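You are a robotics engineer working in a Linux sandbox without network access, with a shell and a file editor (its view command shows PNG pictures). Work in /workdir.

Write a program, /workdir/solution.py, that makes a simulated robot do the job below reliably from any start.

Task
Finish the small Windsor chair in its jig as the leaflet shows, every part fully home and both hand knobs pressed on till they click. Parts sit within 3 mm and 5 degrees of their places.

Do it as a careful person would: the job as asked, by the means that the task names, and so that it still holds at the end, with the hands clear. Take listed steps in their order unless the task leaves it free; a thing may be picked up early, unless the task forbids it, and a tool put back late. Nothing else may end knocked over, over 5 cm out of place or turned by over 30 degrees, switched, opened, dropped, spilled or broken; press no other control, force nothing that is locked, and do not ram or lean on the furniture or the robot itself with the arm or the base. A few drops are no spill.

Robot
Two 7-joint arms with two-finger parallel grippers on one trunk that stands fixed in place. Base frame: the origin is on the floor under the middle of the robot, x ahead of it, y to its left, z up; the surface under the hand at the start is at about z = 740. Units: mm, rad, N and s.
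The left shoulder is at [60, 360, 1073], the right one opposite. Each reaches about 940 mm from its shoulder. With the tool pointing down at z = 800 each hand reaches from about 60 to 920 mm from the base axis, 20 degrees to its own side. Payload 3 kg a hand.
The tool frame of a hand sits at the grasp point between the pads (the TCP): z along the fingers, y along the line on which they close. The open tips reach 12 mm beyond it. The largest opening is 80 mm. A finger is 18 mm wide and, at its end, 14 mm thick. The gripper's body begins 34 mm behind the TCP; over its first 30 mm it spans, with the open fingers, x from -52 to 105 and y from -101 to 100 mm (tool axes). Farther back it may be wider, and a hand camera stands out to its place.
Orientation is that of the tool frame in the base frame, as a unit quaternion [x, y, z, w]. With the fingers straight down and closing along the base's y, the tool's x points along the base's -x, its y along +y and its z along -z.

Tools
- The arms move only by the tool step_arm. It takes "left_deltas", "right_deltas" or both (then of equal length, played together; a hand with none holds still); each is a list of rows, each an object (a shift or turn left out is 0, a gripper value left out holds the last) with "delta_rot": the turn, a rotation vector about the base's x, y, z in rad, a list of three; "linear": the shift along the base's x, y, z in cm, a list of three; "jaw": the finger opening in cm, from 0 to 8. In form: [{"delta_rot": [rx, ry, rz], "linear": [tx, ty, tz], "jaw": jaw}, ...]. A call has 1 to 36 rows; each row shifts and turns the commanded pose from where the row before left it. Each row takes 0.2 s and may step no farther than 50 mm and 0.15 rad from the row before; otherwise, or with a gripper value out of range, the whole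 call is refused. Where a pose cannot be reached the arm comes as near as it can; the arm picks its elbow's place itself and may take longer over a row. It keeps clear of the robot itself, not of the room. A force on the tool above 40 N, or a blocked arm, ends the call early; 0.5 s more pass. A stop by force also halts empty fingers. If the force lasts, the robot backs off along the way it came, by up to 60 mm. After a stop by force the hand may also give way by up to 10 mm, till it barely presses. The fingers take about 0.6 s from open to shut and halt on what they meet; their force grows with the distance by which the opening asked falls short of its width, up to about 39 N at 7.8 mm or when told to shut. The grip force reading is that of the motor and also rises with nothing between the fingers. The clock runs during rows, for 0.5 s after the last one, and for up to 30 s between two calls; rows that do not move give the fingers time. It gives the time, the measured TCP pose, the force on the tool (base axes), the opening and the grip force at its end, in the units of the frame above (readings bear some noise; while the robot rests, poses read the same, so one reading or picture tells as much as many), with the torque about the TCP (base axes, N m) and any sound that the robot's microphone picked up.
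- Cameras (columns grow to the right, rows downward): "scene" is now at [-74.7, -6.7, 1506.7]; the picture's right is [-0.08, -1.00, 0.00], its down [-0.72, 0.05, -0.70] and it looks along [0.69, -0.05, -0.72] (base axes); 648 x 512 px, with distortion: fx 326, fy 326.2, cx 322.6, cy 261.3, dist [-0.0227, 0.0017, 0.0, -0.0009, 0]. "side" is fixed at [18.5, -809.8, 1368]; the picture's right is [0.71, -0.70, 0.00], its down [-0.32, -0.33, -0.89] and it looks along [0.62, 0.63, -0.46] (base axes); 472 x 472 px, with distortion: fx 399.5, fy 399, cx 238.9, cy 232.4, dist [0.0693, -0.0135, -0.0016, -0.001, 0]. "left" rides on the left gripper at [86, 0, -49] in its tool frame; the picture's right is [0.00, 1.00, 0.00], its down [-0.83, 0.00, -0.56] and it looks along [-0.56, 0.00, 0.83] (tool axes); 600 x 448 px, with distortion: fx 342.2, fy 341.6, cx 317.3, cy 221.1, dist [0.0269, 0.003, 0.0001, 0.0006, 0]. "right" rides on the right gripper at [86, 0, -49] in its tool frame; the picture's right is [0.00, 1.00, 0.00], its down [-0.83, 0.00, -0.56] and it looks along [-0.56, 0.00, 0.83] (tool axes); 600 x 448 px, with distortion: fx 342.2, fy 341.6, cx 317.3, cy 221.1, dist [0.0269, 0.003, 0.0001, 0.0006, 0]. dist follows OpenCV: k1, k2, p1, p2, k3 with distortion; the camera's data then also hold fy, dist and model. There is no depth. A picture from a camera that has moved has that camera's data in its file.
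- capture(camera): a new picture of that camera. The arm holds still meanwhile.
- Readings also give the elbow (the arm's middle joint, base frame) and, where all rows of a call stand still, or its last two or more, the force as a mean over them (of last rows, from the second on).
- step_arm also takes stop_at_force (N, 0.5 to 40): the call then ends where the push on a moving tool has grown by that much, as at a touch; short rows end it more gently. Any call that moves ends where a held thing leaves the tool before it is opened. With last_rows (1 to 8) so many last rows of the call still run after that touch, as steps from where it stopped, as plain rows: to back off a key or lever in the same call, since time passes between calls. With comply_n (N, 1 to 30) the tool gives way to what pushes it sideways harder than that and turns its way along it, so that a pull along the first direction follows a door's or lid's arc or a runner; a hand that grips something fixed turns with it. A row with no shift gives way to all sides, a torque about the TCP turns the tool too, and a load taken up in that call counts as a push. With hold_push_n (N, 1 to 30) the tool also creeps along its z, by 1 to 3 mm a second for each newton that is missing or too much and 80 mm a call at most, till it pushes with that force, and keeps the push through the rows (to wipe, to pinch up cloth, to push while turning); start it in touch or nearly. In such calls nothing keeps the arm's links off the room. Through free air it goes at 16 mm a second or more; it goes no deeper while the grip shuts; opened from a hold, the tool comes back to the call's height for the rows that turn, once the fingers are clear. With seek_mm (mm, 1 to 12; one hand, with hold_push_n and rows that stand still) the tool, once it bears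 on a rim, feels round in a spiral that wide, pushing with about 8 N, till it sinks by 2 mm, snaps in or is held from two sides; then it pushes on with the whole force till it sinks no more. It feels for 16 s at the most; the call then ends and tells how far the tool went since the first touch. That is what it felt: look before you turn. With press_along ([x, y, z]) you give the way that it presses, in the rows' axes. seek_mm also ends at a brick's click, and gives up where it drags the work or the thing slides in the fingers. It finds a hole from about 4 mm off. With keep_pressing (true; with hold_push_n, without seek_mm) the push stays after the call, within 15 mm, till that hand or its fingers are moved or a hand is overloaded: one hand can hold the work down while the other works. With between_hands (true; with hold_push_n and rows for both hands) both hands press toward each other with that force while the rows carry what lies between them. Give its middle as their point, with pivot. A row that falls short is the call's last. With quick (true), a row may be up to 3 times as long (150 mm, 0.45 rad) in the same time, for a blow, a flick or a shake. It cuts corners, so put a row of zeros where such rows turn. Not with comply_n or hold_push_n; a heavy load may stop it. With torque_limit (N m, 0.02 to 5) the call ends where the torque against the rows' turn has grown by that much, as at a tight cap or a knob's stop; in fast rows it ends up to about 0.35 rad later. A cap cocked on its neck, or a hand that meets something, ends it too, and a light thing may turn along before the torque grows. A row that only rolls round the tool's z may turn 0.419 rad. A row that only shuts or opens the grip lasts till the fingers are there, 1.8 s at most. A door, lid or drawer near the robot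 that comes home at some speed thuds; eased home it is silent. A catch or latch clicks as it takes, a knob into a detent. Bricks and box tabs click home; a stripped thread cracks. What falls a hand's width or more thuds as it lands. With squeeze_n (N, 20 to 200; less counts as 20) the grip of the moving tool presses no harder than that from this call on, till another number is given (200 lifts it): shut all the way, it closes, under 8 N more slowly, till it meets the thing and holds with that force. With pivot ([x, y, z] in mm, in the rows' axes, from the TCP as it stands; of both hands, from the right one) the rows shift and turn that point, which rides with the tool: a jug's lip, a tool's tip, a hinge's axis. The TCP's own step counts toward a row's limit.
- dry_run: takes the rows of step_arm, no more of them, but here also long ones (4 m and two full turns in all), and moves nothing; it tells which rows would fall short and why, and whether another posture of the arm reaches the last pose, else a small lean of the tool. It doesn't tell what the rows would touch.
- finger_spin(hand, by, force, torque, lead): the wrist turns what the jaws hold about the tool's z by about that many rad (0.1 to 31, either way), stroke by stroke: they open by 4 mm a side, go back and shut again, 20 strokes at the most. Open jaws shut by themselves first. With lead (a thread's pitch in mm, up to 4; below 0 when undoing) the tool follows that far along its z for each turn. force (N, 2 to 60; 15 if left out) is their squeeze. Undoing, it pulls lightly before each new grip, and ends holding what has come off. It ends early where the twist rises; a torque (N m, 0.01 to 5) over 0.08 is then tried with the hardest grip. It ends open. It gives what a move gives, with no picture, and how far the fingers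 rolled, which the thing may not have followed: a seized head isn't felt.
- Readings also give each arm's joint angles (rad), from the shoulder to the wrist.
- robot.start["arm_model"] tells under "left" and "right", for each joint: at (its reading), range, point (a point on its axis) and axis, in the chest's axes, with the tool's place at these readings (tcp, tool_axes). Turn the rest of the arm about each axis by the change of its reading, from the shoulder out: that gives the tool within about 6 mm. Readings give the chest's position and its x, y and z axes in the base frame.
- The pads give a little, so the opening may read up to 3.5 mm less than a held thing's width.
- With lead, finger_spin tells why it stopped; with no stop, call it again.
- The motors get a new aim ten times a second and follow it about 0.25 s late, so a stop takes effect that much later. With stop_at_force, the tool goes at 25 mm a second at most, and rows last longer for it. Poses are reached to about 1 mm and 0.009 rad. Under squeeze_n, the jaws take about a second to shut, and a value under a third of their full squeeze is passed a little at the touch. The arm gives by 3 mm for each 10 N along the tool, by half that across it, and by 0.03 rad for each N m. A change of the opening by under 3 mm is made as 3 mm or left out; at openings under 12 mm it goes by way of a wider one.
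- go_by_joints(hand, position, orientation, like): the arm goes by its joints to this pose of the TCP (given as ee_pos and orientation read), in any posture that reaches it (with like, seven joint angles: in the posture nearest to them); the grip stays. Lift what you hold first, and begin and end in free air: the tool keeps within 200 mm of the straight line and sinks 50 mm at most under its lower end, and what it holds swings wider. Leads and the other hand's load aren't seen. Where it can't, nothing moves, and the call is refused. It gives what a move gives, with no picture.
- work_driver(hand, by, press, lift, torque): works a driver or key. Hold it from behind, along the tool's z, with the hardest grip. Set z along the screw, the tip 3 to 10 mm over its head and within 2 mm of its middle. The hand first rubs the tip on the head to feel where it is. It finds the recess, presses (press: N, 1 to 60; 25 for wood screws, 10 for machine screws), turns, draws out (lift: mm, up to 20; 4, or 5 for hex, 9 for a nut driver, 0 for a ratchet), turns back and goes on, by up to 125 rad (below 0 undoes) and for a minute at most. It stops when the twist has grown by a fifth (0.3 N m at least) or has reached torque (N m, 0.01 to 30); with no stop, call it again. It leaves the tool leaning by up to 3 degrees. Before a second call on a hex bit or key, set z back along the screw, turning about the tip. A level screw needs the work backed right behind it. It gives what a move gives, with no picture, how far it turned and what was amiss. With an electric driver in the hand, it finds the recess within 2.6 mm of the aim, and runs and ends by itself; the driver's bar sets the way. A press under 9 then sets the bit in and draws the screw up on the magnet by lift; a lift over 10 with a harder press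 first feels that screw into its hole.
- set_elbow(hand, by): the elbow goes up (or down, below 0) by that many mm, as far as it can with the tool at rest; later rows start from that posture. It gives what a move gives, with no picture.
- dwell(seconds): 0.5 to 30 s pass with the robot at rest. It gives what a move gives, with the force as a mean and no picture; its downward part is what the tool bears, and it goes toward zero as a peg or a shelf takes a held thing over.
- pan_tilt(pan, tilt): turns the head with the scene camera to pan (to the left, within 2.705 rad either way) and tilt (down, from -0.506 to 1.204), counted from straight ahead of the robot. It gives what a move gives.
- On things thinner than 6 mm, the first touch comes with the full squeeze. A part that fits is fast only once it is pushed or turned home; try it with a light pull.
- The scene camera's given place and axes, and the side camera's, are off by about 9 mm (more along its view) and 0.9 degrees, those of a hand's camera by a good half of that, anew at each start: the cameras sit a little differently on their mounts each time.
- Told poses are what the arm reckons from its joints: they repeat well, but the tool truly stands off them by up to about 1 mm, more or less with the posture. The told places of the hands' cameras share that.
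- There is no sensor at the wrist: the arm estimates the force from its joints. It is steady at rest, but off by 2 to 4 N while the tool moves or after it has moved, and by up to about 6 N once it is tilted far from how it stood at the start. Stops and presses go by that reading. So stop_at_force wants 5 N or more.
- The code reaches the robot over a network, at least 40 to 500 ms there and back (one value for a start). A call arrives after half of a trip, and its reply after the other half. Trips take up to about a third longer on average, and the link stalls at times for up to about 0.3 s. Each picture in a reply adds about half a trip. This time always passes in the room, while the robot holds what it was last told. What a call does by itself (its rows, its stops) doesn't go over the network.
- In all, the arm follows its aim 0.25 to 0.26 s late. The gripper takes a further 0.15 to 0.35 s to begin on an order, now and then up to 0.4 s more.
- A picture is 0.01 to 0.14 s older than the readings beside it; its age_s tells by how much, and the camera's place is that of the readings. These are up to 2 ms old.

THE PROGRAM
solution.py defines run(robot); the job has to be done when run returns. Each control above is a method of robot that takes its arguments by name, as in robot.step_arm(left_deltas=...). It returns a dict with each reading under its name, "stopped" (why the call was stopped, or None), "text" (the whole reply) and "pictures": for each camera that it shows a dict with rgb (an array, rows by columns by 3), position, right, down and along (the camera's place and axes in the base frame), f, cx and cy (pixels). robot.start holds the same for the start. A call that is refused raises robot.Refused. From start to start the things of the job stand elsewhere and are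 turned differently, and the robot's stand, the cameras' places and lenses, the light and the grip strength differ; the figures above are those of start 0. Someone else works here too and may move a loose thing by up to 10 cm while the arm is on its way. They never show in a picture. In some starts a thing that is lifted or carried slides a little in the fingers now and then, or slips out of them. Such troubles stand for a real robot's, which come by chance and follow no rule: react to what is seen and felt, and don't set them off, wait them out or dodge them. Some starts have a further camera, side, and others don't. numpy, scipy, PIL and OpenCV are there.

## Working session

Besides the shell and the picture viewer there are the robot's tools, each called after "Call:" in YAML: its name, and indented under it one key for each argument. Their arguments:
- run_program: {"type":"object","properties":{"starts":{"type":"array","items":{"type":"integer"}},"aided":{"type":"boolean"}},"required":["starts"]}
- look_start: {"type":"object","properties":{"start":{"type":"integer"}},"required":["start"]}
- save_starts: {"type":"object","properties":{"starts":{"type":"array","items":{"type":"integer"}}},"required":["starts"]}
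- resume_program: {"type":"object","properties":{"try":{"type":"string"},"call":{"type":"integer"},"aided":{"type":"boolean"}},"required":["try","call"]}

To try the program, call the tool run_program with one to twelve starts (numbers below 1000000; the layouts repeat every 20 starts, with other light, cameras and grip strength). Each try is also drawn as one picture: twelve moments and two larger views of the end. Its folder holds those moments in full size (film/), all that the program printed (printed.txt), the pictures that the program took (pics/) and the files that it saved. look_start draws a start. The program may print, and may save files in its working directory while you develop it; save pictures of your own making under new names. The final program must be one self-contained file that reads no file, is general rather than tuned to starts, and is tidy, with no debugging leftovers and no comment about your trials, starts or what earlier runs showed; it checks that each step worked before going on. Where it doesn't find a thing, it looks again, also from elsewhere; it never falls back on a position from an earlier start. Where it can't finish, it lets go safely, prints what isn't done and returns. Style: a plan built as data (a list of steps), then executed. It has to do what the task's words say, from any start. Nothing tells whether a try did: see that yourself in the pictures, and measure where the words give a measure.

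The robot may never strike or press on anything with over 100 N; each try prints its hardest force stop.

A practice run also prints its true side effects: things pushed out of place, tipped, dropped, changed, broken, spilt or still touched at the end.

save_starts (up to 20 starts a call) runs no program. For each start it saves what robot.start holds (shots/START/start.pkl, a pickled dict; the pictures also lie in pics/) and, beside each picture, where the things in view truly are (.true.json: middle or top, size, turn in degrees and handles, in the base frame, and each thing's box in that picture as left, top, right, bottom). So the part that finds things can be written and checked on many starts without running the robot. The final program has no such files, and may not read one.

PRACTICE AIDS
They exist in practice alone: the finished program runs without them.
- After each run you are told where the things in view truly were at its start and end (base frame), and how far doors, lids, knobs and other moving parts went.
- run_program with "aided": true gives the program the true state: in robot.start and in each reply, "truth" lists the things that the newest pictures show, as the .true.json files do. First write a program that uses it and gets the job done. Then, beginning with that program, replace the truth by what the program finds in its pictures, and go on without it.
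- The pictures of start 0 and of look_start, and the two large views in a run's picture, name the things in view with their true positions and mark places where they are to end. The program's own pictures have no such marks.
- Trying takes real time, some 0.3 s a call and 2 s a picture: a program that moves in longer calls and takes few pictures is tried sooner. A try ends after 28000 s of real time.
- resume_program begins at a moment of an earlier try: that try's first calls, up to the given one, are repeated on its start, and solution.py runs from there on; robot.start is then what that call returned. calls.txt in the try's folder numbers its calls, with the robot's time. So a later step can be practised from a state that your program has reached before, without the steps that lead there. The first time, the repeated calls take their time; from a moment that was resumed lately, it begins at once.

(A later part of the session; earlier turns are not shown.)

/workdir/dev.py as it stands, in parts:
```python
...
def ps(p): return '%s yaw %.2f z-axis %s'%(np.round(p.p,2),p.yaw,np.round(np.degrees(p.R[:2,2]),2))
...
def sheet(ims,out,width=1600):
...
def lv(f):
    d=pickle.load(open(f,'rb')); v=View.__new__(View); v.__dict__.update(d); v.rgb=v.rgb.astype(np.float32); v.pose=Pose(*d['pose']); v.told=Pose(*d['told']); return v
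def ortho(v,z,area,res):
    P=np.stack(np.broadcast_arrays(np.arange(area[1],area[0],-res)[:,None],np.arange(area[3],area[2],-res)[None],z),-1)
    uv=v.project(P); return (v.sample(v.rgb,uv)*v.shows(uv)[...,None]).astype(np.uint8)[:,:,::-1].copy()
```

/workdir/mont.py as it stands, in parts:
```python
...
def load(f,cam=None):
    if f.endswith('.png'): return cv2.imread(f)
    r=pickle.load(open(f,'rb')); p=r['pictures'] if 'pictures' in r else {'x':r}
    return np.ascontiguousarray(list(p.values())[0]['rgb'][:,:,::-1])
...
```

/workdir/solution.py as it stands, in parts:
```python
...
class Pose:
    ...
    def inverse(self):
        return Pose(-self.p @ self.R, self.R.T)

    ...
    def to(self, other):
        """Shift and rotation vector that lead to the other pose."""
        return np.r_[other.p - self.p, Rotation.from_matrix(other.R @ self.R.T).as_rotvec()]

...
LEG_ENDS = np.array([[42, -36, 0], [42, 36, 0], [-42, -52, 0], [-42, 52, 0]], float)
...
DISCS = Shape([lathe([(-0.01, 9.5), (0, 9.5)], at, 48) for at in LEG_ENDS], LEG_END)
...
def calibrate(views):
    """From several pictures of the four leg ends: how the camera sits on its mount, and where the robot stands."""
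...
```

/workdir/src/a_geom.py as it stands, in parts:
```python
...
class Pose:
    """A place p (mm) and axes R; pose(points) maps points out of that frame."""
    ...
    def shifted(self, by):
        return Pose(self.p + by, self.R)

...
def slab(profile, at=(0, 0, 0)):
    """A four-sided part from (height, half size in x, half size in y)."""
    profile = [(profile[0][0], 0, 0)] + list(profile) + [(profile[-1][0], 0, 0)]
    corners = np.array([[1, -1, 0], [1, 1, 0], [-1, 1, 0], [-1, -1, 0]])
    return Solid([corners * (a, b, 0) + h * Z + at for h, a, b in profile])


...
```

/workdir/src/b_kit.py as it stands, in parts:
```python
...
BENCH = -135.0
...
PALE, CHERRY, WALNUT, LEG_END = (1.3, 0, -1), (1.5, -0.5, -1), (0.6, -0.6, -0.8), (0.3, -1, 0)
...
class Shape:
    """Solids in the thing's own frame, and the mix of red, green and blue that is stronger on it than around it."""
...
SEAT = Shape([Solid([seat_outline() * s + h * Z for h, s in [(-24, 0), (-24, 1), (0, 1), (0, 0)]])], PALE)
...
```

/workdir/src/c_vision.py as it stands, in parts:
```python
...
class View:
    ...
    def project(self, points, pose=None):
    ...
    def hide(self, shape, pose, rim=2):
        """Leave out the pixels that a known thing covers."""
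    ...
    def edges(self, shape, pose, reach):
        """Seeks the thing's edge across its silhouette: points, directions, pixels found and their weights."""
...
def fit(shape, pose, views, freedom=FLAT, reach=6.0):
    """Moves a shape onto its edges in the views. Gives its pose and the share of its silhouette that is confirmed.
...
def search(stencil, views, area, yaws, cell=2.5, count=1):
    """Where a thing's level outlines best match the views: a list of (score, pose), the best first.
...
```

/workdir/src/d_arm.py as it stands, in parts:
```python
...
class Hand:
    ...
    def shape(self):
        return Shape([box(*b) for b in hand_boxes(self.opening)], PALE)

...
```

```bash
cd /workdir && cat src/e_cal.py src/z_dbg.py x4.py dev.py mont.py last.sh; ls; ls runs runs/010_start4
```

```text
def calibrate(views):
    """From several pictures of the four leg ends: how the camera sits on its mount, and where the robot stands."""
    scale = np.array([5, 5, 5, 0.01, 0.01, 0.01, 20, 20, 20, 0.001, 0.001, 0.1])
    stencil = [(solid.rings[2], LEG_END) for solid in DISCS.solids]
    found = []
    for view in views:
        _, guess = search(stencil, [view], (-45, 45, -45, 45), np.arange(-10, 11, 2), 1.5)[0]
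        seat, _ = fit(DISCS, guess, [view], (10, 10, 15, 0.02, 0.02, 0.05), 8)
        seat, share = fit(DISCS, seat, [view], FREE, 3)
        if share > 0.6:
            found.append((view, view.project(seat(LEG_ENDS))))
    if len(found) < 5:
        raise Trouble("the leg ends on the seat can't be made out")
    guess = found[0][0].told * found[0][0].pose.inverse()

    def solution(q):
        return Pose().nudged(q[:6] * scale[:6]), guess.nudged(q[6:] * scale[6:])

    def errors(q):
        mount, seat = solution(q)
        return np.concatenate([(v.project(seat(LEG_ENDS), v.told * mount) - seen).ravel() / 0.5
                               for v, seen in found] + [q])
    solved = least_squares(errors, np.zeros(12), loss="soft_l1")
    if np.median(np.abs(solved.fun)) > 1.5:
        raise Trouble("the pictures of the seat don't agree")
    mount, seat = solution(solved.x)
    return mount, seat.inverse()


import pickle
np.set_printoptions(suppress=True, linewidth=200, precision=2)
def ps(p): return '%s yaw %.2f z-axis %s' % (np.round(p.p, 2), p.yaw, np.round(np.degrees(p.R[:2, 2]), 2))
def st(h, tag=''):
    r = h.readings
    print(tag, h.side, 't', r['t'], h.pose.p, 'F', h.force, 'T', h.reading('wrist_torque'), 'open', h.opening, (r.get('stopped') or '')[:110],
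          [l for l in r['text'].split('\n') if not l.startswith(('t:', 'left_', 'right_', 'chest', 'head', 'left joints', 'right joints', 'truth', 'stop'))])
def keep(v, name):
    pickle.dump(dict(v.__dict__, rgb=v.rgb.astype(np.uint8), pose=(v.pose.p, v.pose.R), told=(v.told.p, v.told.R)), open(name + '.pkl', 'wb')); return v
def truth(h, name):
    return [(np.round(h.base(t['centre']), 1).tolist(), t['yaw'], t['tilt']) for t in h.readings.get('truth', []) if name in t['name']]
def run(robot):
    rd=dict(robot.start); L=Hand(robot,'left',rd); R=Hand(robot,'right',rd)
    park=lambda h: h.base*Pose((450,450*h.sign,1150),hand_axes(0))
    L.go(park(L)); R.go(park(R))
    pic=robot.capture(camera='scene')['pictures']['scene']; v=View(pic)
    sc,seat=search([(SEAT.solids[0].rings[2]+875*Z,PALE)]+[(s.rings[2]+875*Z,LEG_END) for s in DISCS.solids],[v],(300,850,-350,250),np.arange(-30,31,3))[0]
    print(sc,ps(seat)); L.base=R.base=seat.shifted(875*Z).inverse()
    for h in (L,R):
        V=[]
        for i,(az,el,d,a,b) in enumerate([(0,56,230,0,0),(0,56,260,100,0),(0,56,260,-100,0),(-20,85,210,0,30),(-70,75,200,0,0),(-130,60,220,0,0),(-80,42,230,0,0),(-20,35,230,0,0),(30,50,220,0,0)]):
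            T=aimed((0,0,0),az*h.sign,el,d,a,b); s=h.strain(T)
            if s>1: print('skip',i,round(s,2)); continue
            h.go(T); V.append(keep(h.look(),f'c{h.side}{i}'))
        h.mount,h.base=calibrate(V); print(h.side,len(V),ps(h.base.inverse()))
        for i,(tg,az,el,d) in enumerate([((-110,60),-20,75,400),((40,260),0,75,460),((0,260),-70,65,440)]):
            T=aimed((tg[0],tg[1]*h.sign,BENCH),az*h.sign,el,d); s=h.strain(T)
            if s>1: print('skip s',i,round(s,2)); continue
            h.go(T); keep(h.look(),f's{h.side}{i}')
        h.go(park(h))
    keep(View(pic,L.base),'scene')
import pickle,glob,sys,time,os
_src=''.join(open(f).read() for f in sorted(glob.glob('/workdir/src/[a-y]_*.py')))
exec(compile(_src,'all','exec'))
np.set_printoptions(suppress=True,linewidth=200,precision=2)
def ld(f):
    r=pickle.load(open(f,'rb')); return list(r['pictures'].values())[0] if 'pictures' in r else r
def ps(p): return '%s yaw %.2f z-axis %s'%(np.round(p.p,2),p.yaw,np.round(np.degrees(p.R[:2,2]),2))
def overlay(v,items,s=4,pad=15):
    px=[v.project(p(sh.points)) for sh,p in items]; px=np.concatenate(px); H,W=v.rgb.shape[:2]
    a=np.clip(px.min(0)-pad,0,[W-9,H-9]).astype(int); b=np.clip(px.max(0)+pad,a+8,[W,H]).astype(int)
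    im=cv2.resize(np.clip(v.rgb[a[1]:b[1],a[0]:b[0],::-1],0,255).astype(np.uint8),None,fx=s,fy=s,interpolation=cv2.INTER_CUBIC)
    for sh,p in items:
        P,n,f,w=v.edges(sh,p,1.5)
        for q,ww,g in zip(v.project(p(P)),w,f):
            cv2.circle(im,tuple(np.round(((q-a+.5)*s-.5)*8).astype(int).tolist()),8,(0,255,0) if ww>.5 and np.linalg.norm(q-g)<.9 else (0,0,255),-1,cv2.LINE_AA,3)
    return im[::-1,::-1]
def sheet(ims,out,width=1600):
    rows=[[]]
    for i in ims:
        i=i[:,:width]
        if rows[-1] and sum(j.shape[1] for j in rows[-1])+i.shape[1]>width: rows.append([])
        rows[-1].append(i)
    R=[]
    for r in rows:
        h=max(i.shape[0] for i in r); x=np.hstack([np.pad(i,((0,h-i.shape[0]),(0,0),(0,0))) for i in r]); R.append(x)
    w=max(x.shape[1] for x in R)
    cv2.imwrite(out,np.vstack([np.pad(x,((0,0),(0,w-x.shape[1]),(0,0))) for x in R]))
def lv(f):
    d=pickle.load(open(f,'rb')); v=View.__new__(View); v.__dict__.update(d); v.rgb=v.rgb.astype(np.float32); v.pose=Pose(*d['pose']); v.told=Pose(*d['told']); return v
def ortho(v,z,area,res):
    P=np.stack(np.broadcast_arrays(np.arange(area[1],area[0],-res)[:,None],np.arange(area[3],area[2],-res)[None],z),-1)
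    uv=v.project(P); return (v.sample(v.rgb,uv)*v.shows(uv)[...,None]).astype(np.uint8)[:,:,::-1].copy()
import cv2,numpy as np,pickle,sys
def load(f,cam=None):
    if f.endswith('.png'): return cv2.imread(f)
    r=pickle.load(open(f,'rb')); p=r['pictures'] if 'pictures' in r else {'x':r}
    return np.ascontiguousarray(list(p.values())[0]['rgb'][:,:,::-1])
def mont(ims,out,cols=3,s=1.0,flip=True):
    ims=[cv2.resize(i[::-1,::-1] if flip else i,None,fx=s,fy=s,interpolation=cv2.INTER_CUBIC) for i in ims]
    h=max(i.shape[0] for i in ims); w=max(i.shape[1] for i in ims)
    ims=[cv2.copyMakeBorder(i,0,h-i.shape[0],0,w-i.shape[1],cv2.BORDER_CONSTANT) for i in ims]
    while len(ims)%cols: ims.append(np.zeros_like(ims[0]))
    cv2.imwrite(out,np.vstack([np.hstack(ims[i:i+cols]) for i in range(0,len(ims),cols)]))
if __name__=='__main__':
    out,cols,s=sys.argv[1],int(sys.argv[2]),float(sys.argv[3])
    mont([load(f) for f in sys.argv[4:]],out,cols,abs(s),s>0)
#!/bin/bash
ls -d /workdir/runs/* | tail -1
ba0.pkl
ba0.py
base.py
chairs.pkl
dev.py
last.sh
m1.py
m2.py
m3.py
m4.py
m5.py
mk.sh
mont.py
pics
runs
shots
solution.py
src
start0
t1.py
tr.py
v
vis.py
x1.py
x2.py
x3.py
x4.py
xs.py
runs:
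002_start1
003_start2
004_start2
005_start2
006_start2
007_start2
008_start2
009_start2
010_start10
010_start15
010_start4
010_start8

runs/010_start4:
calls.txt
cleft0.pkl
cleft2.pkl
cleft6.pkl
cleft7.pkl
cleft8.pkl
cright0.pkl
cright1.pkl
cright2.pkl
cright3.pkl
cright4.pkl
cright5.pkl
cright6.pkl
cright7.pkl
cright8.pkl
film
film.png
pics
printed.txt
scene.pkl
sleft0.pkl
sleft1.pkl
sleft2.pkl
solution.py
sright0.pkl
sright1.pkl
sright2.pkl
```

View /workdir/start0/pics/000_scene.png

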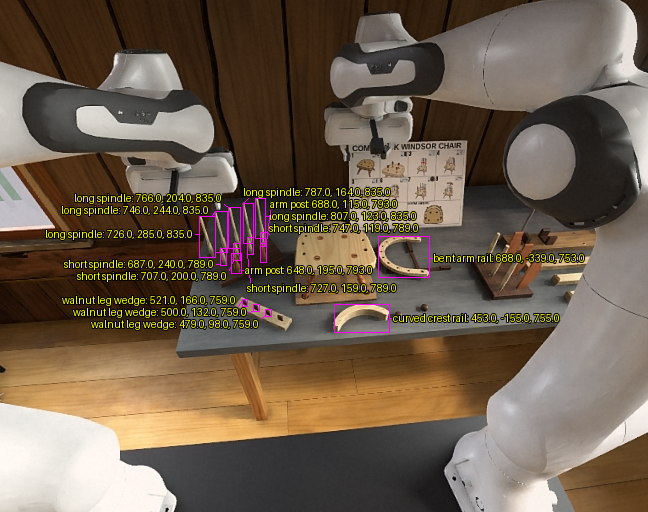

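```bash
cd /workdir && cat > /tmp/a.py <<'E'
from dev import *
for s in (4,15):
    ims=[]
    for n in ['sleft0','sleft1','sleft2','sright0','sright1','sright2']:
        f=f'runs/010_start{s}/{n}.pkl'
        if os.path.exists(f): ims.append(lv(f).rgb.astype(np.uint8)[::-1,::-1,::-1])
    sheet(ims,f'v/s{s}.png',1800)
E
python /tmp/a.py 2>&1 || PYTHONPATH=. python /tmp/a.py; cat runs/010_start*/printed.txt
```

```text
0.5925363302230835 [505. -95.   0.] yaw 0.00 z-axis [0. 0.]
left 9 [ 512.44 -100.91  875.74] yaw -0.16 z-axis [-0.    0.01]
right 9 [ 511.64 -101.22  874.52] yaw 0.03 z-axis [-0.01  0.01]
0.6779631972312927 [437.5  50.    0. ] yaw 0.00 z-axis [0. 0.]
left 9 [461.89  50.07 874.86] yaw -0.02 z-axis [-0. -0.]
right 9 [462.12  51.3  874.96] yaw 0.04 z-axis [ 0.   -0.01]
0.5772879123687744 [ 662.5 -140.     0. ] yaw 0.00 z-axis [0. 0.]
skip 1 1.69
skip 3 3.04
skip 4 2.42
skip 5 1.09
left 5 [ 662.22 -149.43  874.34] yaw -0.01 z-axis [-0.    0.01]
right 9 [ 660.9  -148.99  873.95] yaw 0.02 z-axis [ 0.01 -0.  ]
0.6610172986984253 [512.5   2.5   0. ] yaw 3.00 z-axis [0. 0.]
left 9 [513.43  -0.   876.61] yaw -0.14 z-axis [-0.03  0.01]
right 9 [512.78   0.03 874.47] yaw -0.07 z-axis [-0.  0.]
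```

View /workdir/v/s4.png

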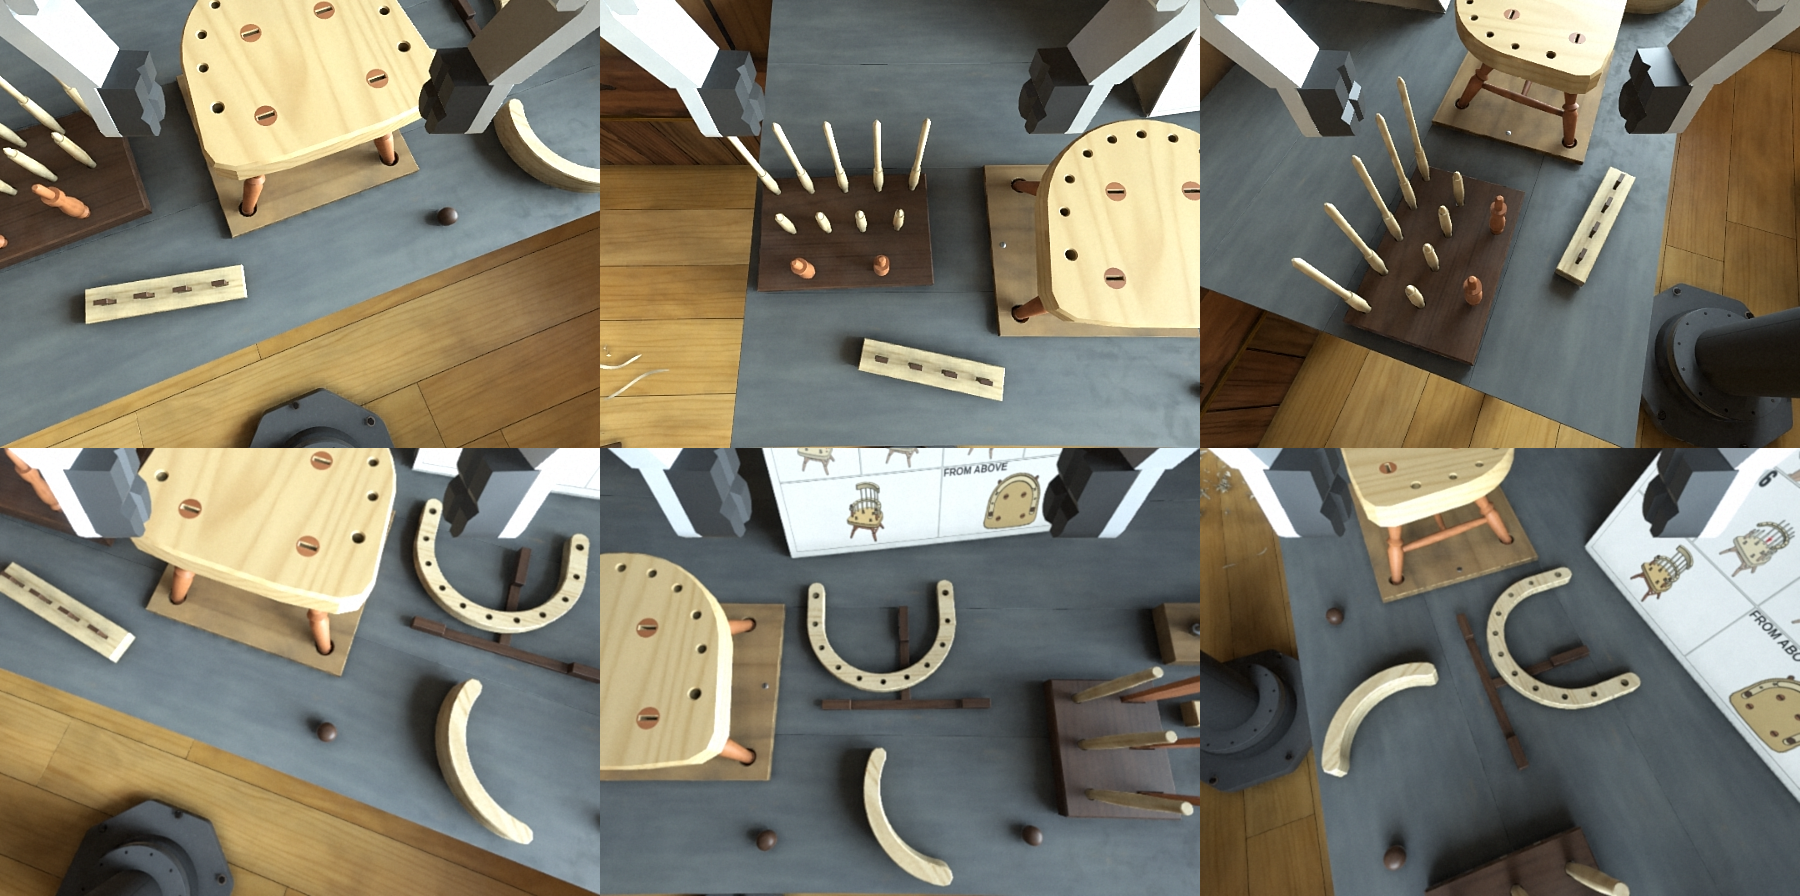

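View /workdir/v/s15.png

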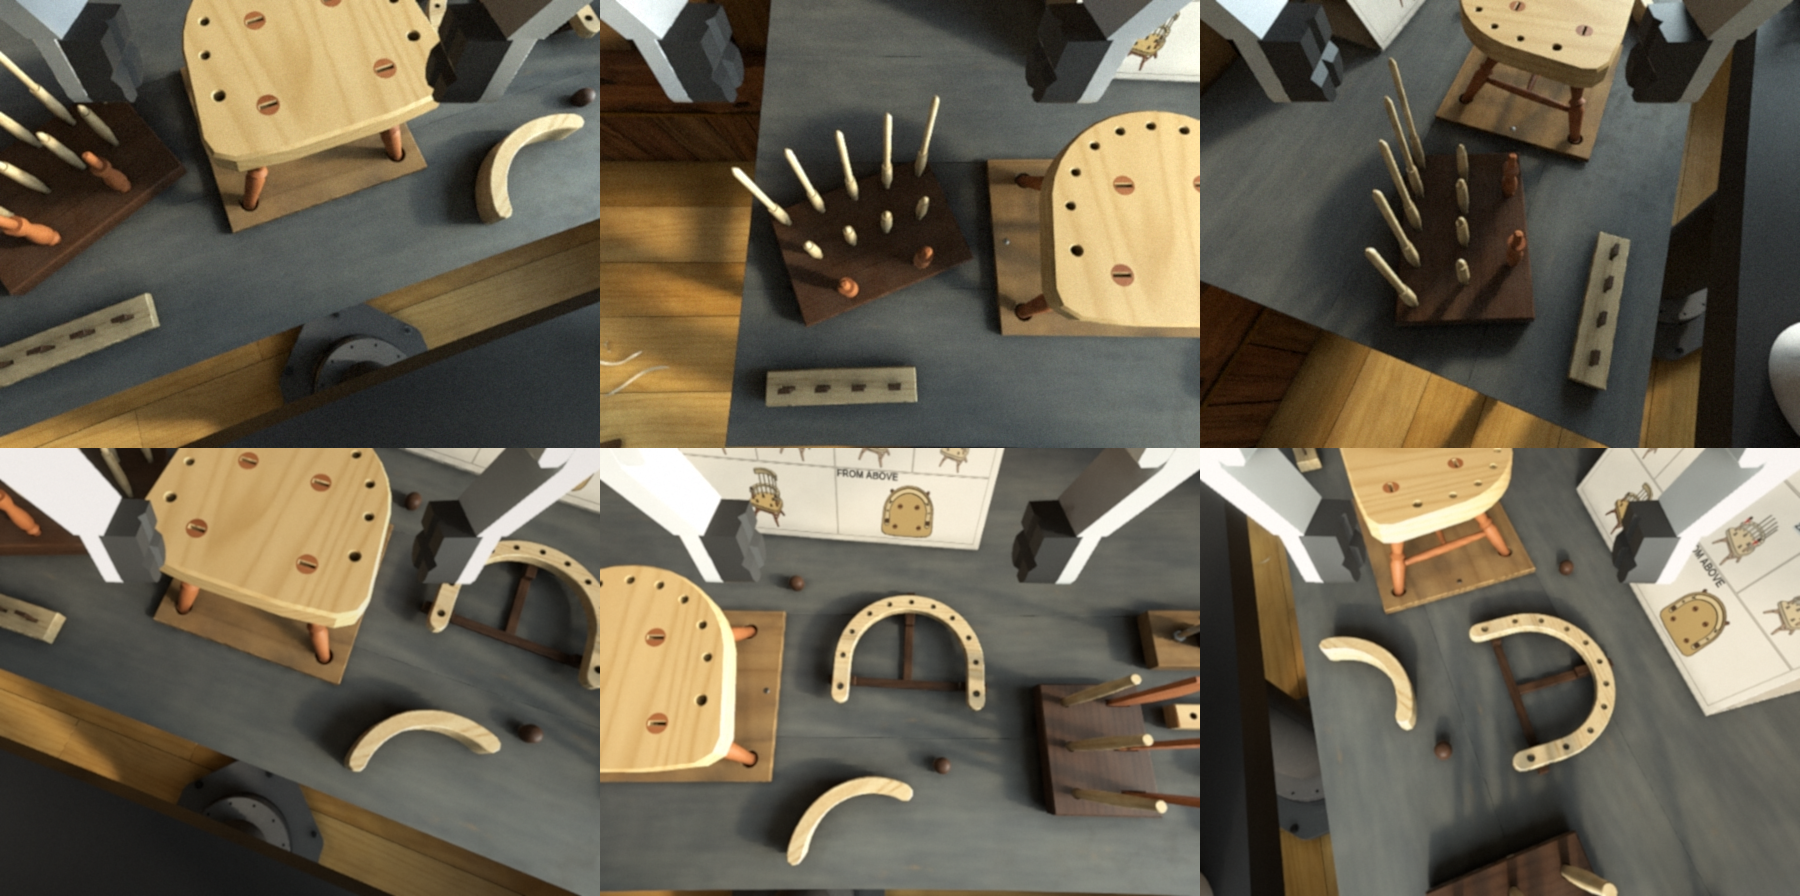

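```bash
cd /workdir && cat > /tmp/a.py <<'E'
from dev import *
def grid(im,area,res):
    for x in range(-400,500,50):
        r=int((area[1]-x)/res)
        if 0<=r<im.shape[0]: cv2.line(im,(0,r),(im.shape[1],r),(0,255,255),1); cv2.putText(im,str(x),(0,r),0,.4,(255,255,255))
    for y in range(-700,700,50):
        c=int((area[3]-y)/res)
        if 0<=c<im.shape[1]: cv2.line(im,(c,0),(c,im.shape[0]),(0,255,255),1); cv2.putText(im,str(y),(c,12),0,.4,(255,255,255))
    return im
A=(-200,320,-20,460); B=(-200,320,-620,20)
ims=[grid(ortho(lv('runs/010_start4/sleft1.pkl'),-115,A,.7),A,.7),grid(ortho(lv('runs/010_start4/sright1.pkl'),-125,B,.7),B,.7)]
sheet(ims,'v/a.png',1800)
E
PYTHONPATH=. python /tmp/a.py; python - <<'E'
import json,glob
for f in sorted(glob.glob('/workdir/shots/4/pics/*true.json'))[:2]:
    d=json.load(open(f)); print(f, str(d)[:1500])
E
```

```text
/workdir/shots/4/pics/000_left.true.json {'time_s': 0.0, 'things': [{'name': 'long spindle', 'centre': [750.0, 253.0, 835.0], 'size': [12.0, 12.0, 178.0], 'yaw': -88.0, 'tilt': 0, 'foot_top_z': [746.0, 924.0], 'box': [336, 246, 350, 344]}, {'name': 'long spindle', 'centre': [751.0, 208.0, 835.0], 'size': [12.0, 12.0, 178.0], 'yaw': -88.0, 'tilt': 0, 'foot_top_z': [746.0, 924.0], 'box': [303, 248, 313, 345]}, {'name': 'long spindle', 'centre': [753.0, 163.0, 835.0], 'size': [12.0, 12.0, 178.0], 'yaw': -88.0, 'tilt': 0, 'foot_top_z': [746.0, 924.0], 'box': [262, 249, 282, 346]}, {'name': 'long spindle', 'centre': [754.0, 118.0, 835.0], 'size': [12.0, 12.0, 178.0], 'yaw': -88.0, 'tilt': 0, 'foot_top_z': [746.0, 924.0], 'box': [222, 249, 251, 347]}, {'name': 'long spindle', 'centre': [755.0, 73.0, 835.0], 'size': [12.0, 12.0, 178.0], 'yaw': -88.0, 'tilt': 0, 'foot_top_z': [746.0, 924.0], 'box': [182, 251, 221, 349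]}, {'name': 'short spindle', 'centre': [696.0, 229.0, 789.0], 'size': [12.0, 12.0, 86.0], 'yaw': -88.0, 'tilt': 0, 'foot_top_z': [746.0, 831.0], 'box': [318, 216, 328, 251]}, {'name': 'short spindle', 'centre': [697.0, 184.0, 789.0], 'size': [12.0, 12.0, 86.0], 'yaw': -88.0, 'tilt': 0, 'foot_top_z': [746.0, 831.0], 'box': [283, 217, 294, 253]}, {'name': 'short spindle', 'centre': [698.0, 139.0, 789.0], 'size': [12.0, 12.0, 86.0], 'yaw': -88.0, 'tilt': 0, 'foot_top_z': [746.0, 831.0], 'box': [247, 218, 262, 254]}, {'name': 'short spindle', 'centre': [700.0, 94.0, 789.0], 'size': [12.0, 12.0, 86.0], 'yaw': -88.0
/workdir/shots/4/pics/000_right.true.json {'time_s': 0.0, 'things': [{'name': 'long spindle', 'centre': [750.0, 253.0, 835.0], 'size': [12.0, 12.0, 178.0], 'yaw': -88.0, 'tilt': 0, 'foot_top_z': [746.0, 924.0]}, {'name': 'long spindle', 'centre': [751.0, 208.0, 835.0], 'size': [12.0, 12.0, 178.0], 'yaw': -88.0, 'tilt': 0, 'foot_top_z': [746.0, 924.0]}, {'name': 'long spindle', 'centre': [753.0, 163.0, 835.0], 'size': [12.0, 12.0, 178.0], 'yaw': -88.0, 'tilt': 0, 'foot_top_z': [746.0, 924.0], 'box': [610, 220, 638, 247]}, {'name': 'long spindle', 'centre': [754.0, 118.0, 835.0], 'size': [12.0, 12.0, 178.0], 'yaw': -88.0, 'tilt': 0, 'foot_top_z': [746.0, 924.0], 'box': [577, 221, 638, 277]}, {'name': 'long spindle', 'centre': [755.0, 73.0, 835.0], 'size': [12.0, 12.0, 178.0], 'yaw': -88.0, 'tilt': 0, 'foot_top_z': [746.0, 924.0], 'box': [544, 221, 639, 314]}, {'name': 'short spindle', 'centre': [696.0, 229.0, 789.0], 'size': [12.0, 12.0, 86.0], 'yaw': -88.0, 'tilt': 0, 'foot_top_z': [746.0, 831.0]}, {'name': 'short spindle', 'centre': [697.0, 184.0, 789.0], 'size': [12.0, 12.0, 86.0], 'yaw': -88.0, 'tilt': 0, 'foot_top_z': [746.0, 831.0]}, {'name': 'short spindle',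 'centre': [698.0, 139.0, 789.0], 'size': [12.0, 12.0, 86.0], 'yaw': -88.0, 'tilt': 0, 'foot_top_z': [746.0, 831.0], 'box': [611, 186, 638, 210]}, {'name': 'short spindle', 'centre': [700.0, 94.0, 789.0], 'size': [12.0, 12.0, 86.0], 'yaw': -88.0, 'tilt': 0, 'foot_top_z': [746.0, 831.0], 'box': [576, 186, 620, 219]}, {'name': 'arm post', 'centre': [641.0, 205.Traceback (most recent call last):
  File "/tmp/a.py", line 1, in <module>
    from dev import *
  File "/workdir/dev.py", line 3, in <module>
    exec(compile(_src,'all','exec'))
    ~~~~^^^^^^^^^^^^^^^^^^^^^^^^^^^^
  File "all", line 5, in <module>
    def ld(f):
ModuleNotFoundError: No module named 'cv2'
```

View /workdir/v/a.png

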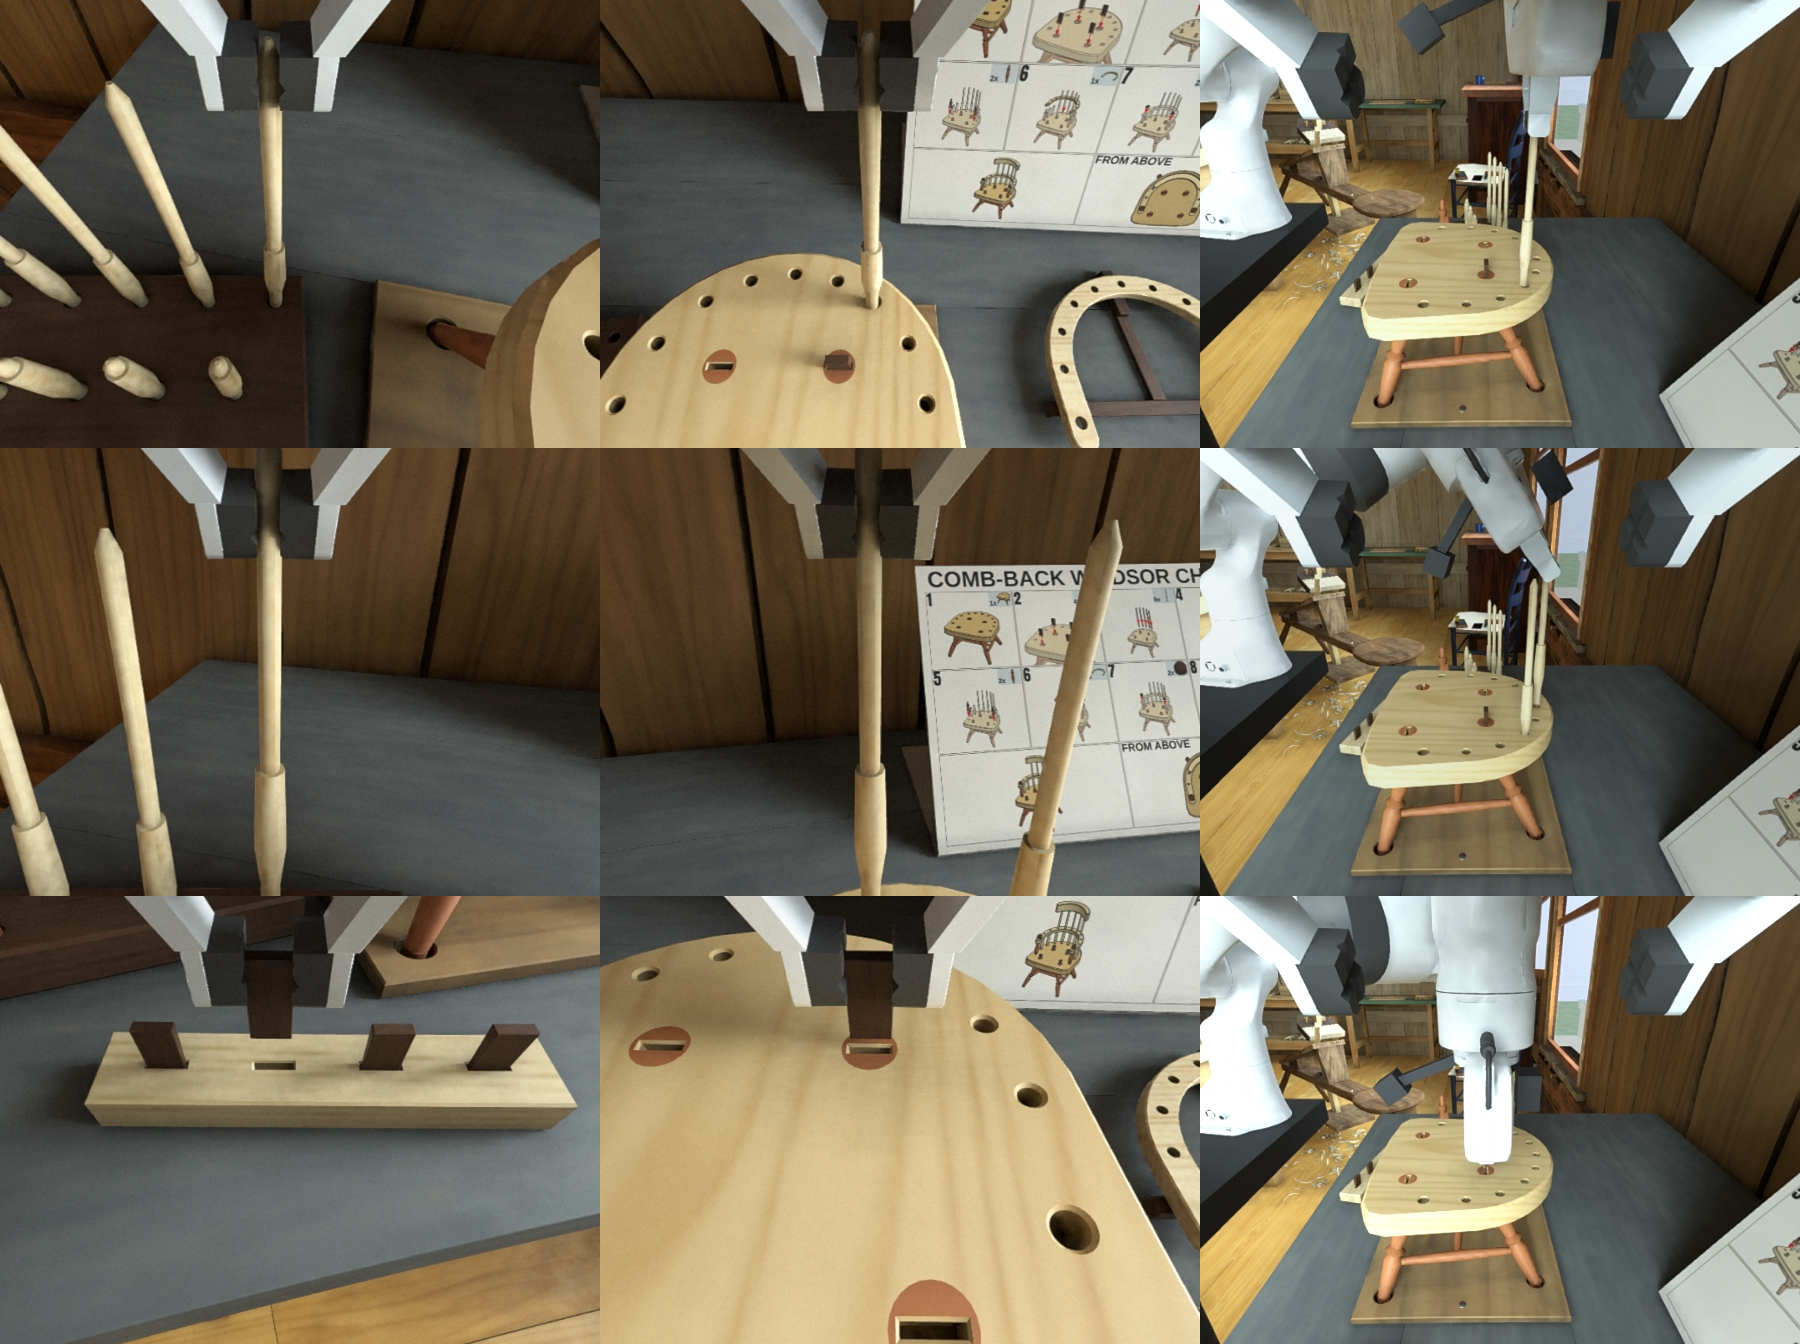

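```bash
cd /workdir && cp /tmp/a.py t.py && python t.py
```

```text
(no output)
```

View /workdir/v/a.png

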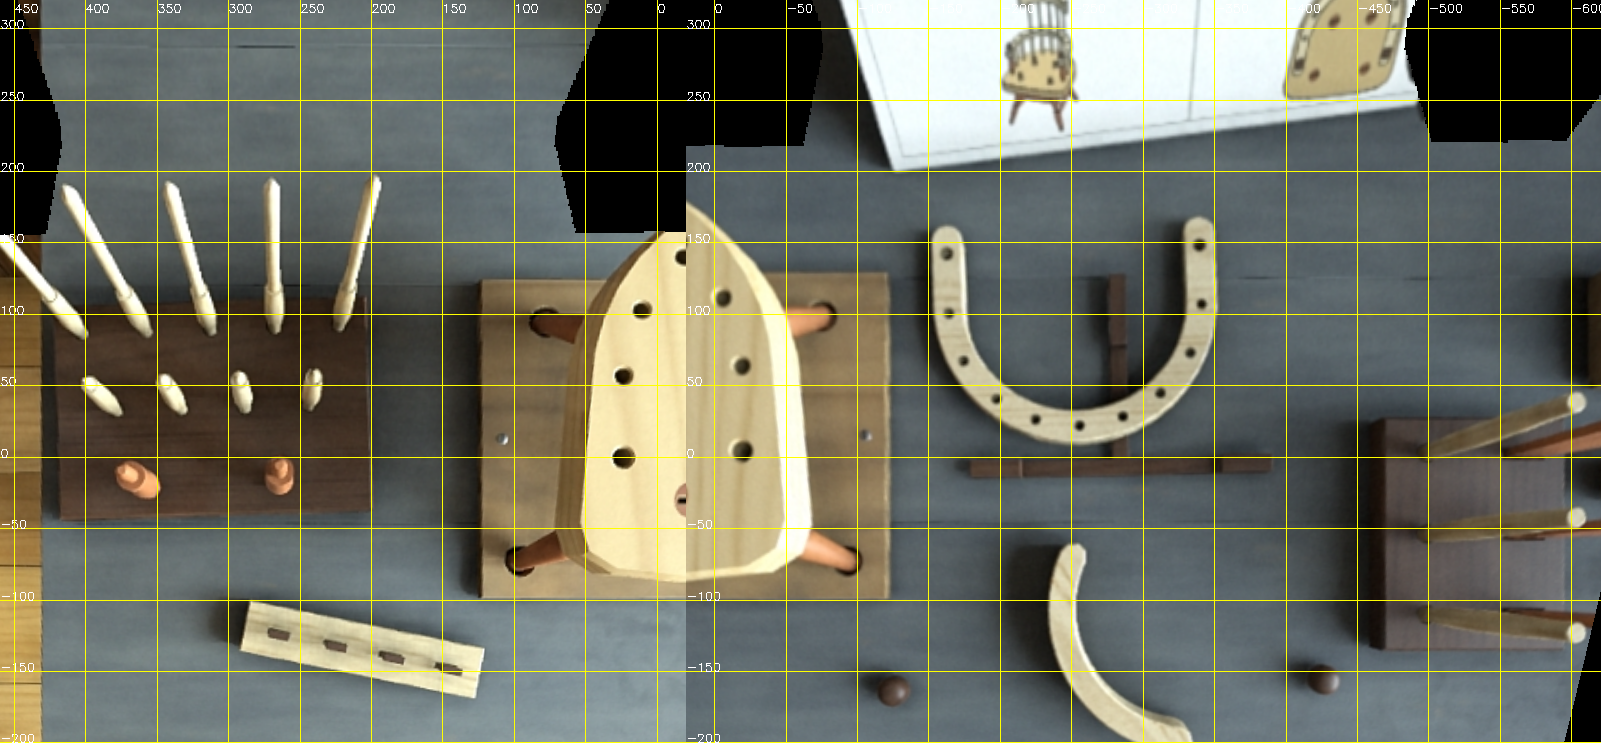

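```bash
cd /workdir && cat > t.py <<'E'
from dev import *
from scipy.optimize import minimize
def V(s,side): return [lv(f) for f in sorted(glob.glob(f'runs/010_start{s}/s{side}*.pkl'))]
def rect(a,b,z): return np.array([[a,-b,z],[a,b,z],[-a,b,z],[-a,-b,z]],float)
def cost(shape,pose,views):
    e=[]
    for v in views:
        E=v.edges(shape,pose,1.5); r=((v.project(pose(E[0]))-E[2])*E[1]).sum(1); e.append(np.minimum(r*r,1)*E[3]+(1-E[3]))
    return np.concatenate(e).mean()
def tune(make,p0,pose,views,step):
    p=np.array(p0,float)
    for it in range(3):
        for k in range(len(p)):
            c=[]
            for d in (-2,-1,0,1,2):
                q=p.copy(); q[k]+=d*step[k]/(1+it); sh=make(*q); po,_=fit(sh,pose,views,reach=3); c.append((cost(sh,po,views),d,q,po))
            _,_,p,pose=min(c,key=lambda c:c[:2])
    return p,round(_ if 0 else cost(make(*p),pose,views),2)
for s in (4,10,8):
    vs=V(s,'left')
    for v in vs: v.hide(SEAT,Pose())
    r=search([(rect(17,83,BENCH+16),PALE)],vs,(-250,250,0,450),np.arange(-90,90,3),count=2); print([(round(a,2),ps(b)) for a,b in r])
    print('block',tune(lambda a,b,h:Shape([slab([(0,a,b),(h,a,b)])],PALE),(17,83,16),r[0][1].shifted(BENCH*Z),vs,(.6,1,1)))
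    r=search([(rect(75,110,BENCH+20),WALNUT)],vs,(-250,250,0,450),np.arange(-90,90,3),count=2); print([(round(a,2),ps(b)) for a,b in r])
    print('rack',tune(lambda a,b,h:Shape([slab([(0,a,b),(h,a,b)])],WALNUT),(75,110,20),r[0][1].shifted(BENCH*Z),vs,(1,1,1.5)))
E
time python t.py
```

```text
[(0.84, '[-135.   207.5    0. ] yaw -12.00 z-axis [0. 0.]'), (0.65, '[-130.  230.    0.] yaw -12.00 z-axis [0. 0.]')]
block (array([17.6 , 84.67, 15.33]), np.float64(0.08))
[(0.52, '[ 35. 315.   0.] yaw 3.00 z-axis [0. 0.]'), (0.41, '[15. 65.  0.] yaw -90.00 z-axis [0. 0.]')]
rack (array([ 75.33, 109.5 ,  17.75]), np.float64(0.25))
[(0.77, '[-122.5  332.5    0. ] yaw -36.00 z-axis [0. 0.]'), (0.63, '[-112.5  347.5    0. ] yaw -36.00 z-axis [0. 0.]')]
block (array([17.9 , 85.33, 15.33]), np.float64(0.22))
[(0.51, '[107.5 277.5   0. ] yaw -9.00 z-axis [0. 0.]'), (0.47, '[ 92.5 280.    0. ] yaw -9.00 z-axis [0. 0.]')]
rack (array([ 75.  , 109.  ,  18.75]), np.float64(0.41))
[(0.8, '[-162.5  265.     0. ] yaw -3.00 z-axis [0. 0.]'), (0.62, '[-165.  250.    0.] yaw -3.00 z-axis [0. 0.]')]
block (array([16.4 , 84.5 , 16.83]), np.float64(0.23))
[(0.46, '[  5.  302.5   0. ] yaw 9.00 z-axis [0. 0.]'), (0.38, '[12.5 60.   0. ] yaw -90.00 z-axis [0. 0.]')]
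rack (array([ 74., 109.,  19.]), np.float64(0.4))
real	0m17.402s
user	0m17.509s
sys	0m0.056s
```

```bash
cd /workdir && for s in 4 15 10 8; do stat -c '%y %n' runs/010_start$s/{solution.py,cleft0.pkl,scene.pkl,film.png}; tail -1 runs/010_start$s/calls.txt; done; head -5 runs/010_start4/calls.txt | cut -c1-200; cat > t.py <<'E'
from dev import *
for s in (8,10):
    vs=[lv(f) for f in sorted(glob.glob(f'runs/010_start{s}/cleft*.pkl'))]
    m,b=calibrate(vs); print(s,ps(b.inverse()),m.to(Pose()))
    for v in vs:
        v.pose=b*v.told*m
        p,sh=fit(DISCS,Pose(),[v],(3,3,3,1e-5,1e-5,0.02),3); print('  ',ps(p),round(sh,2),np.round(v.project(p(LEG_ENDS))-v.project(LEG_ENDS),1).ravel())
E
python t.py
```

```text
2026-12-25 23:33:21.685269444 +0000 runs/010_start4/solution.py
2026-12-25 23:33:26.652558096 +0000 runs/010_start4/cleft0.pkl
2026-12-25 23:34:01.517270900 +0000 runs/010_start4/scene.pkl
1970-01-01 00:00:00.000000000 +0000 runs/010_start4/film.png
45 68.5 s step_arm
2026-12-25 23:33:22.507736383 +0000 runs/010_start15/solution.py
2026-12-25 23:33:27.131949368 +0000 runs/010_start15/cleft0.pkl
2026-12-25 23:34:04.750071276 +0000 runs/010_start15/scene.pkl
1970-01-01 00:00:00.000000000 +0000 runs/010_start15/film.png
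53 66.7 s step_arm
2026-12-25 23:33:22.750663439 +0000 runs/010_start10/solution.py
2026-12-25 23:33:27.607472020 +0000 runs/010_start10/cleft0.pkl
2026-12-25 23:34:09.323956903 +0000 runs/010_start10/scene.pkl
1970-01-01 00:00:00.000000000 +0000 runs/010_start10/film.png
53 76.5 s step_arm
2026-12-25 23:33:22.849269487 +0000 runs/010_start8/solution.py
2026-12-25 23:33:27.660452836 +0000 runs/010_start8/cleft0.pkl
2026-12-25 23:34:08.348762041 +0000 runs/010_start8/scene.pkl
1970-01-01 00:00:00.000000000 +0000 runs/010_start8/film.png
53 76.2 s step_arm
1 2.1 s step_arm
2 4.0 s step_arm
3 4.3 s capture
4 8.2 s step_arm
5 8.5 s capture
8 [513.43  -0.   876.61] yaw -0.14 z-axis [-0.03  0.01] [-0.43 -2.19  7.39 -0.   -0.   -0.01]
   [-0.1   0.09  0.21] yaw 0.03 z-axis [-0.  0.] 1.0 [ 0.1  0.1  0.2  0.1  0.   0.   0.2 -0. ]
   [-0.09 -0.09  0.15] yaw 0.06 z-axis [-0.  0.] 0.99 [-0.   0.1  0.1 -0.  -0.2  0.  -0.  -0.1]
   [-0.41  0.25  0.45] yaw 0.04 z-axis [-0.  0.] 1.0 [ 0.   0.   0.2 -0.  -0.2 -0.2  0.2 -0.3]
   [ 0.13  0.37 -0.41] yaw 0.00 z-axis [-0. -0.] 0.99 [ 0.7 -0.3  0.5 -0.2  0.8 -0.1  0.5  0. ]
   [ 0.05 -0.32 -0.47] yaw -0.03 z-axis [-0. -0.] 0.98 [-0.3  0.1 -0.4  0.4  0.1  0.1  0.   0.6]
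   [-0.09 -0.15 -0.51] yaw -0.07 z-axis [-0.  0.] 0.98 [-0.2 -0.1  0.1  0.1 -0.1 -0.3  0.3 -0.2]
   [-0.07  0.45  0.26] yaw -0.05 z-axis [-0. -0.] 0.95 [ 0.1 -0.   0.3 -0.2 -0.1 -0.1  0.  -0.4]
   [-0.65 -0.06  0.88] yaw 0.13 z-axis [-0.  0.] 1.0 [-0.3  0.6  0.   0.5 -0.9  0.6 -0.3  0.3]
   [-0.09 -0.22  0.25] yaw 0.04 z-axis [-0.  0.] 0.99 [-0.3  0.1 -0.1  0.1 -0.4 -0.1 -0.1 -0.1]
10 [ 512.44 -100.91  875.74] yaw -0.16 z-axis [-0.    0.01] [-3.88  1.53  6.38  0.01 -0.01 -0.  ]
   [ 0.6   0.35 -0.14] yaw 0.03 z-axis [ 0. -0.] 0.99 [0.6 0.5 0.4 0.4 0.7 0.8 0.4 0.7]
   [-0.24 -0.28 -0.06] yaw 0.01 z-axis [ 0. -0.] 0.99 [-0.3 -0.2 -0.3 -0.3 -0.4 -0.3 -0.3 -0.3]
   [-0.26  0.1   0.32] yaw 0.02 z-axis [0. 0.] 1.0 [-0.1  0.   0.   0.  -0.3 -0.1 -0.  -0.1]
   [-0.04 -0.31 -0.16] yaw -0.01 z-axis [-0. -0.] 1.0 [-0.5 -0.  -0.5  0.  -0.4  0.1 -0.5  0.1]
   [-0.18 -0.06 -0.11] yaw -0.00 z-axis [-0. -0.] 0.99 [-0.3 -0.1 -0.4 -0.  -0.3 -0.1 -0.3 -0. ]
   [0.08 0.12 0.03] yaw -0.04 z-axis [-0.  0.] 1.0 [ 0.  -0.1  0.1 -0.2 -0.1 -0.1 -0.1 -0.2]
   [0.27 0.45 0.69] yaw -0.04 z-axis [-0. -0.] 0.92 [0.5 0.5 0.8 0.4 0.2 0.4 0.5 0.2]
   [-0.34  0.36  0.26] yaw 0.08 z-axis [-0. -0.] 1.0 [ 0.3  0.   0.5 -0.   0.1 -0.   0.4 -0.3]
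   [-0.01  0.09 -0.23] yaw 0.01 z-axis [0. 0.] 0.99 [ 0.2 -0.2  0.1 -0.2  0.2 -0.1  0.1 -0.2]
```

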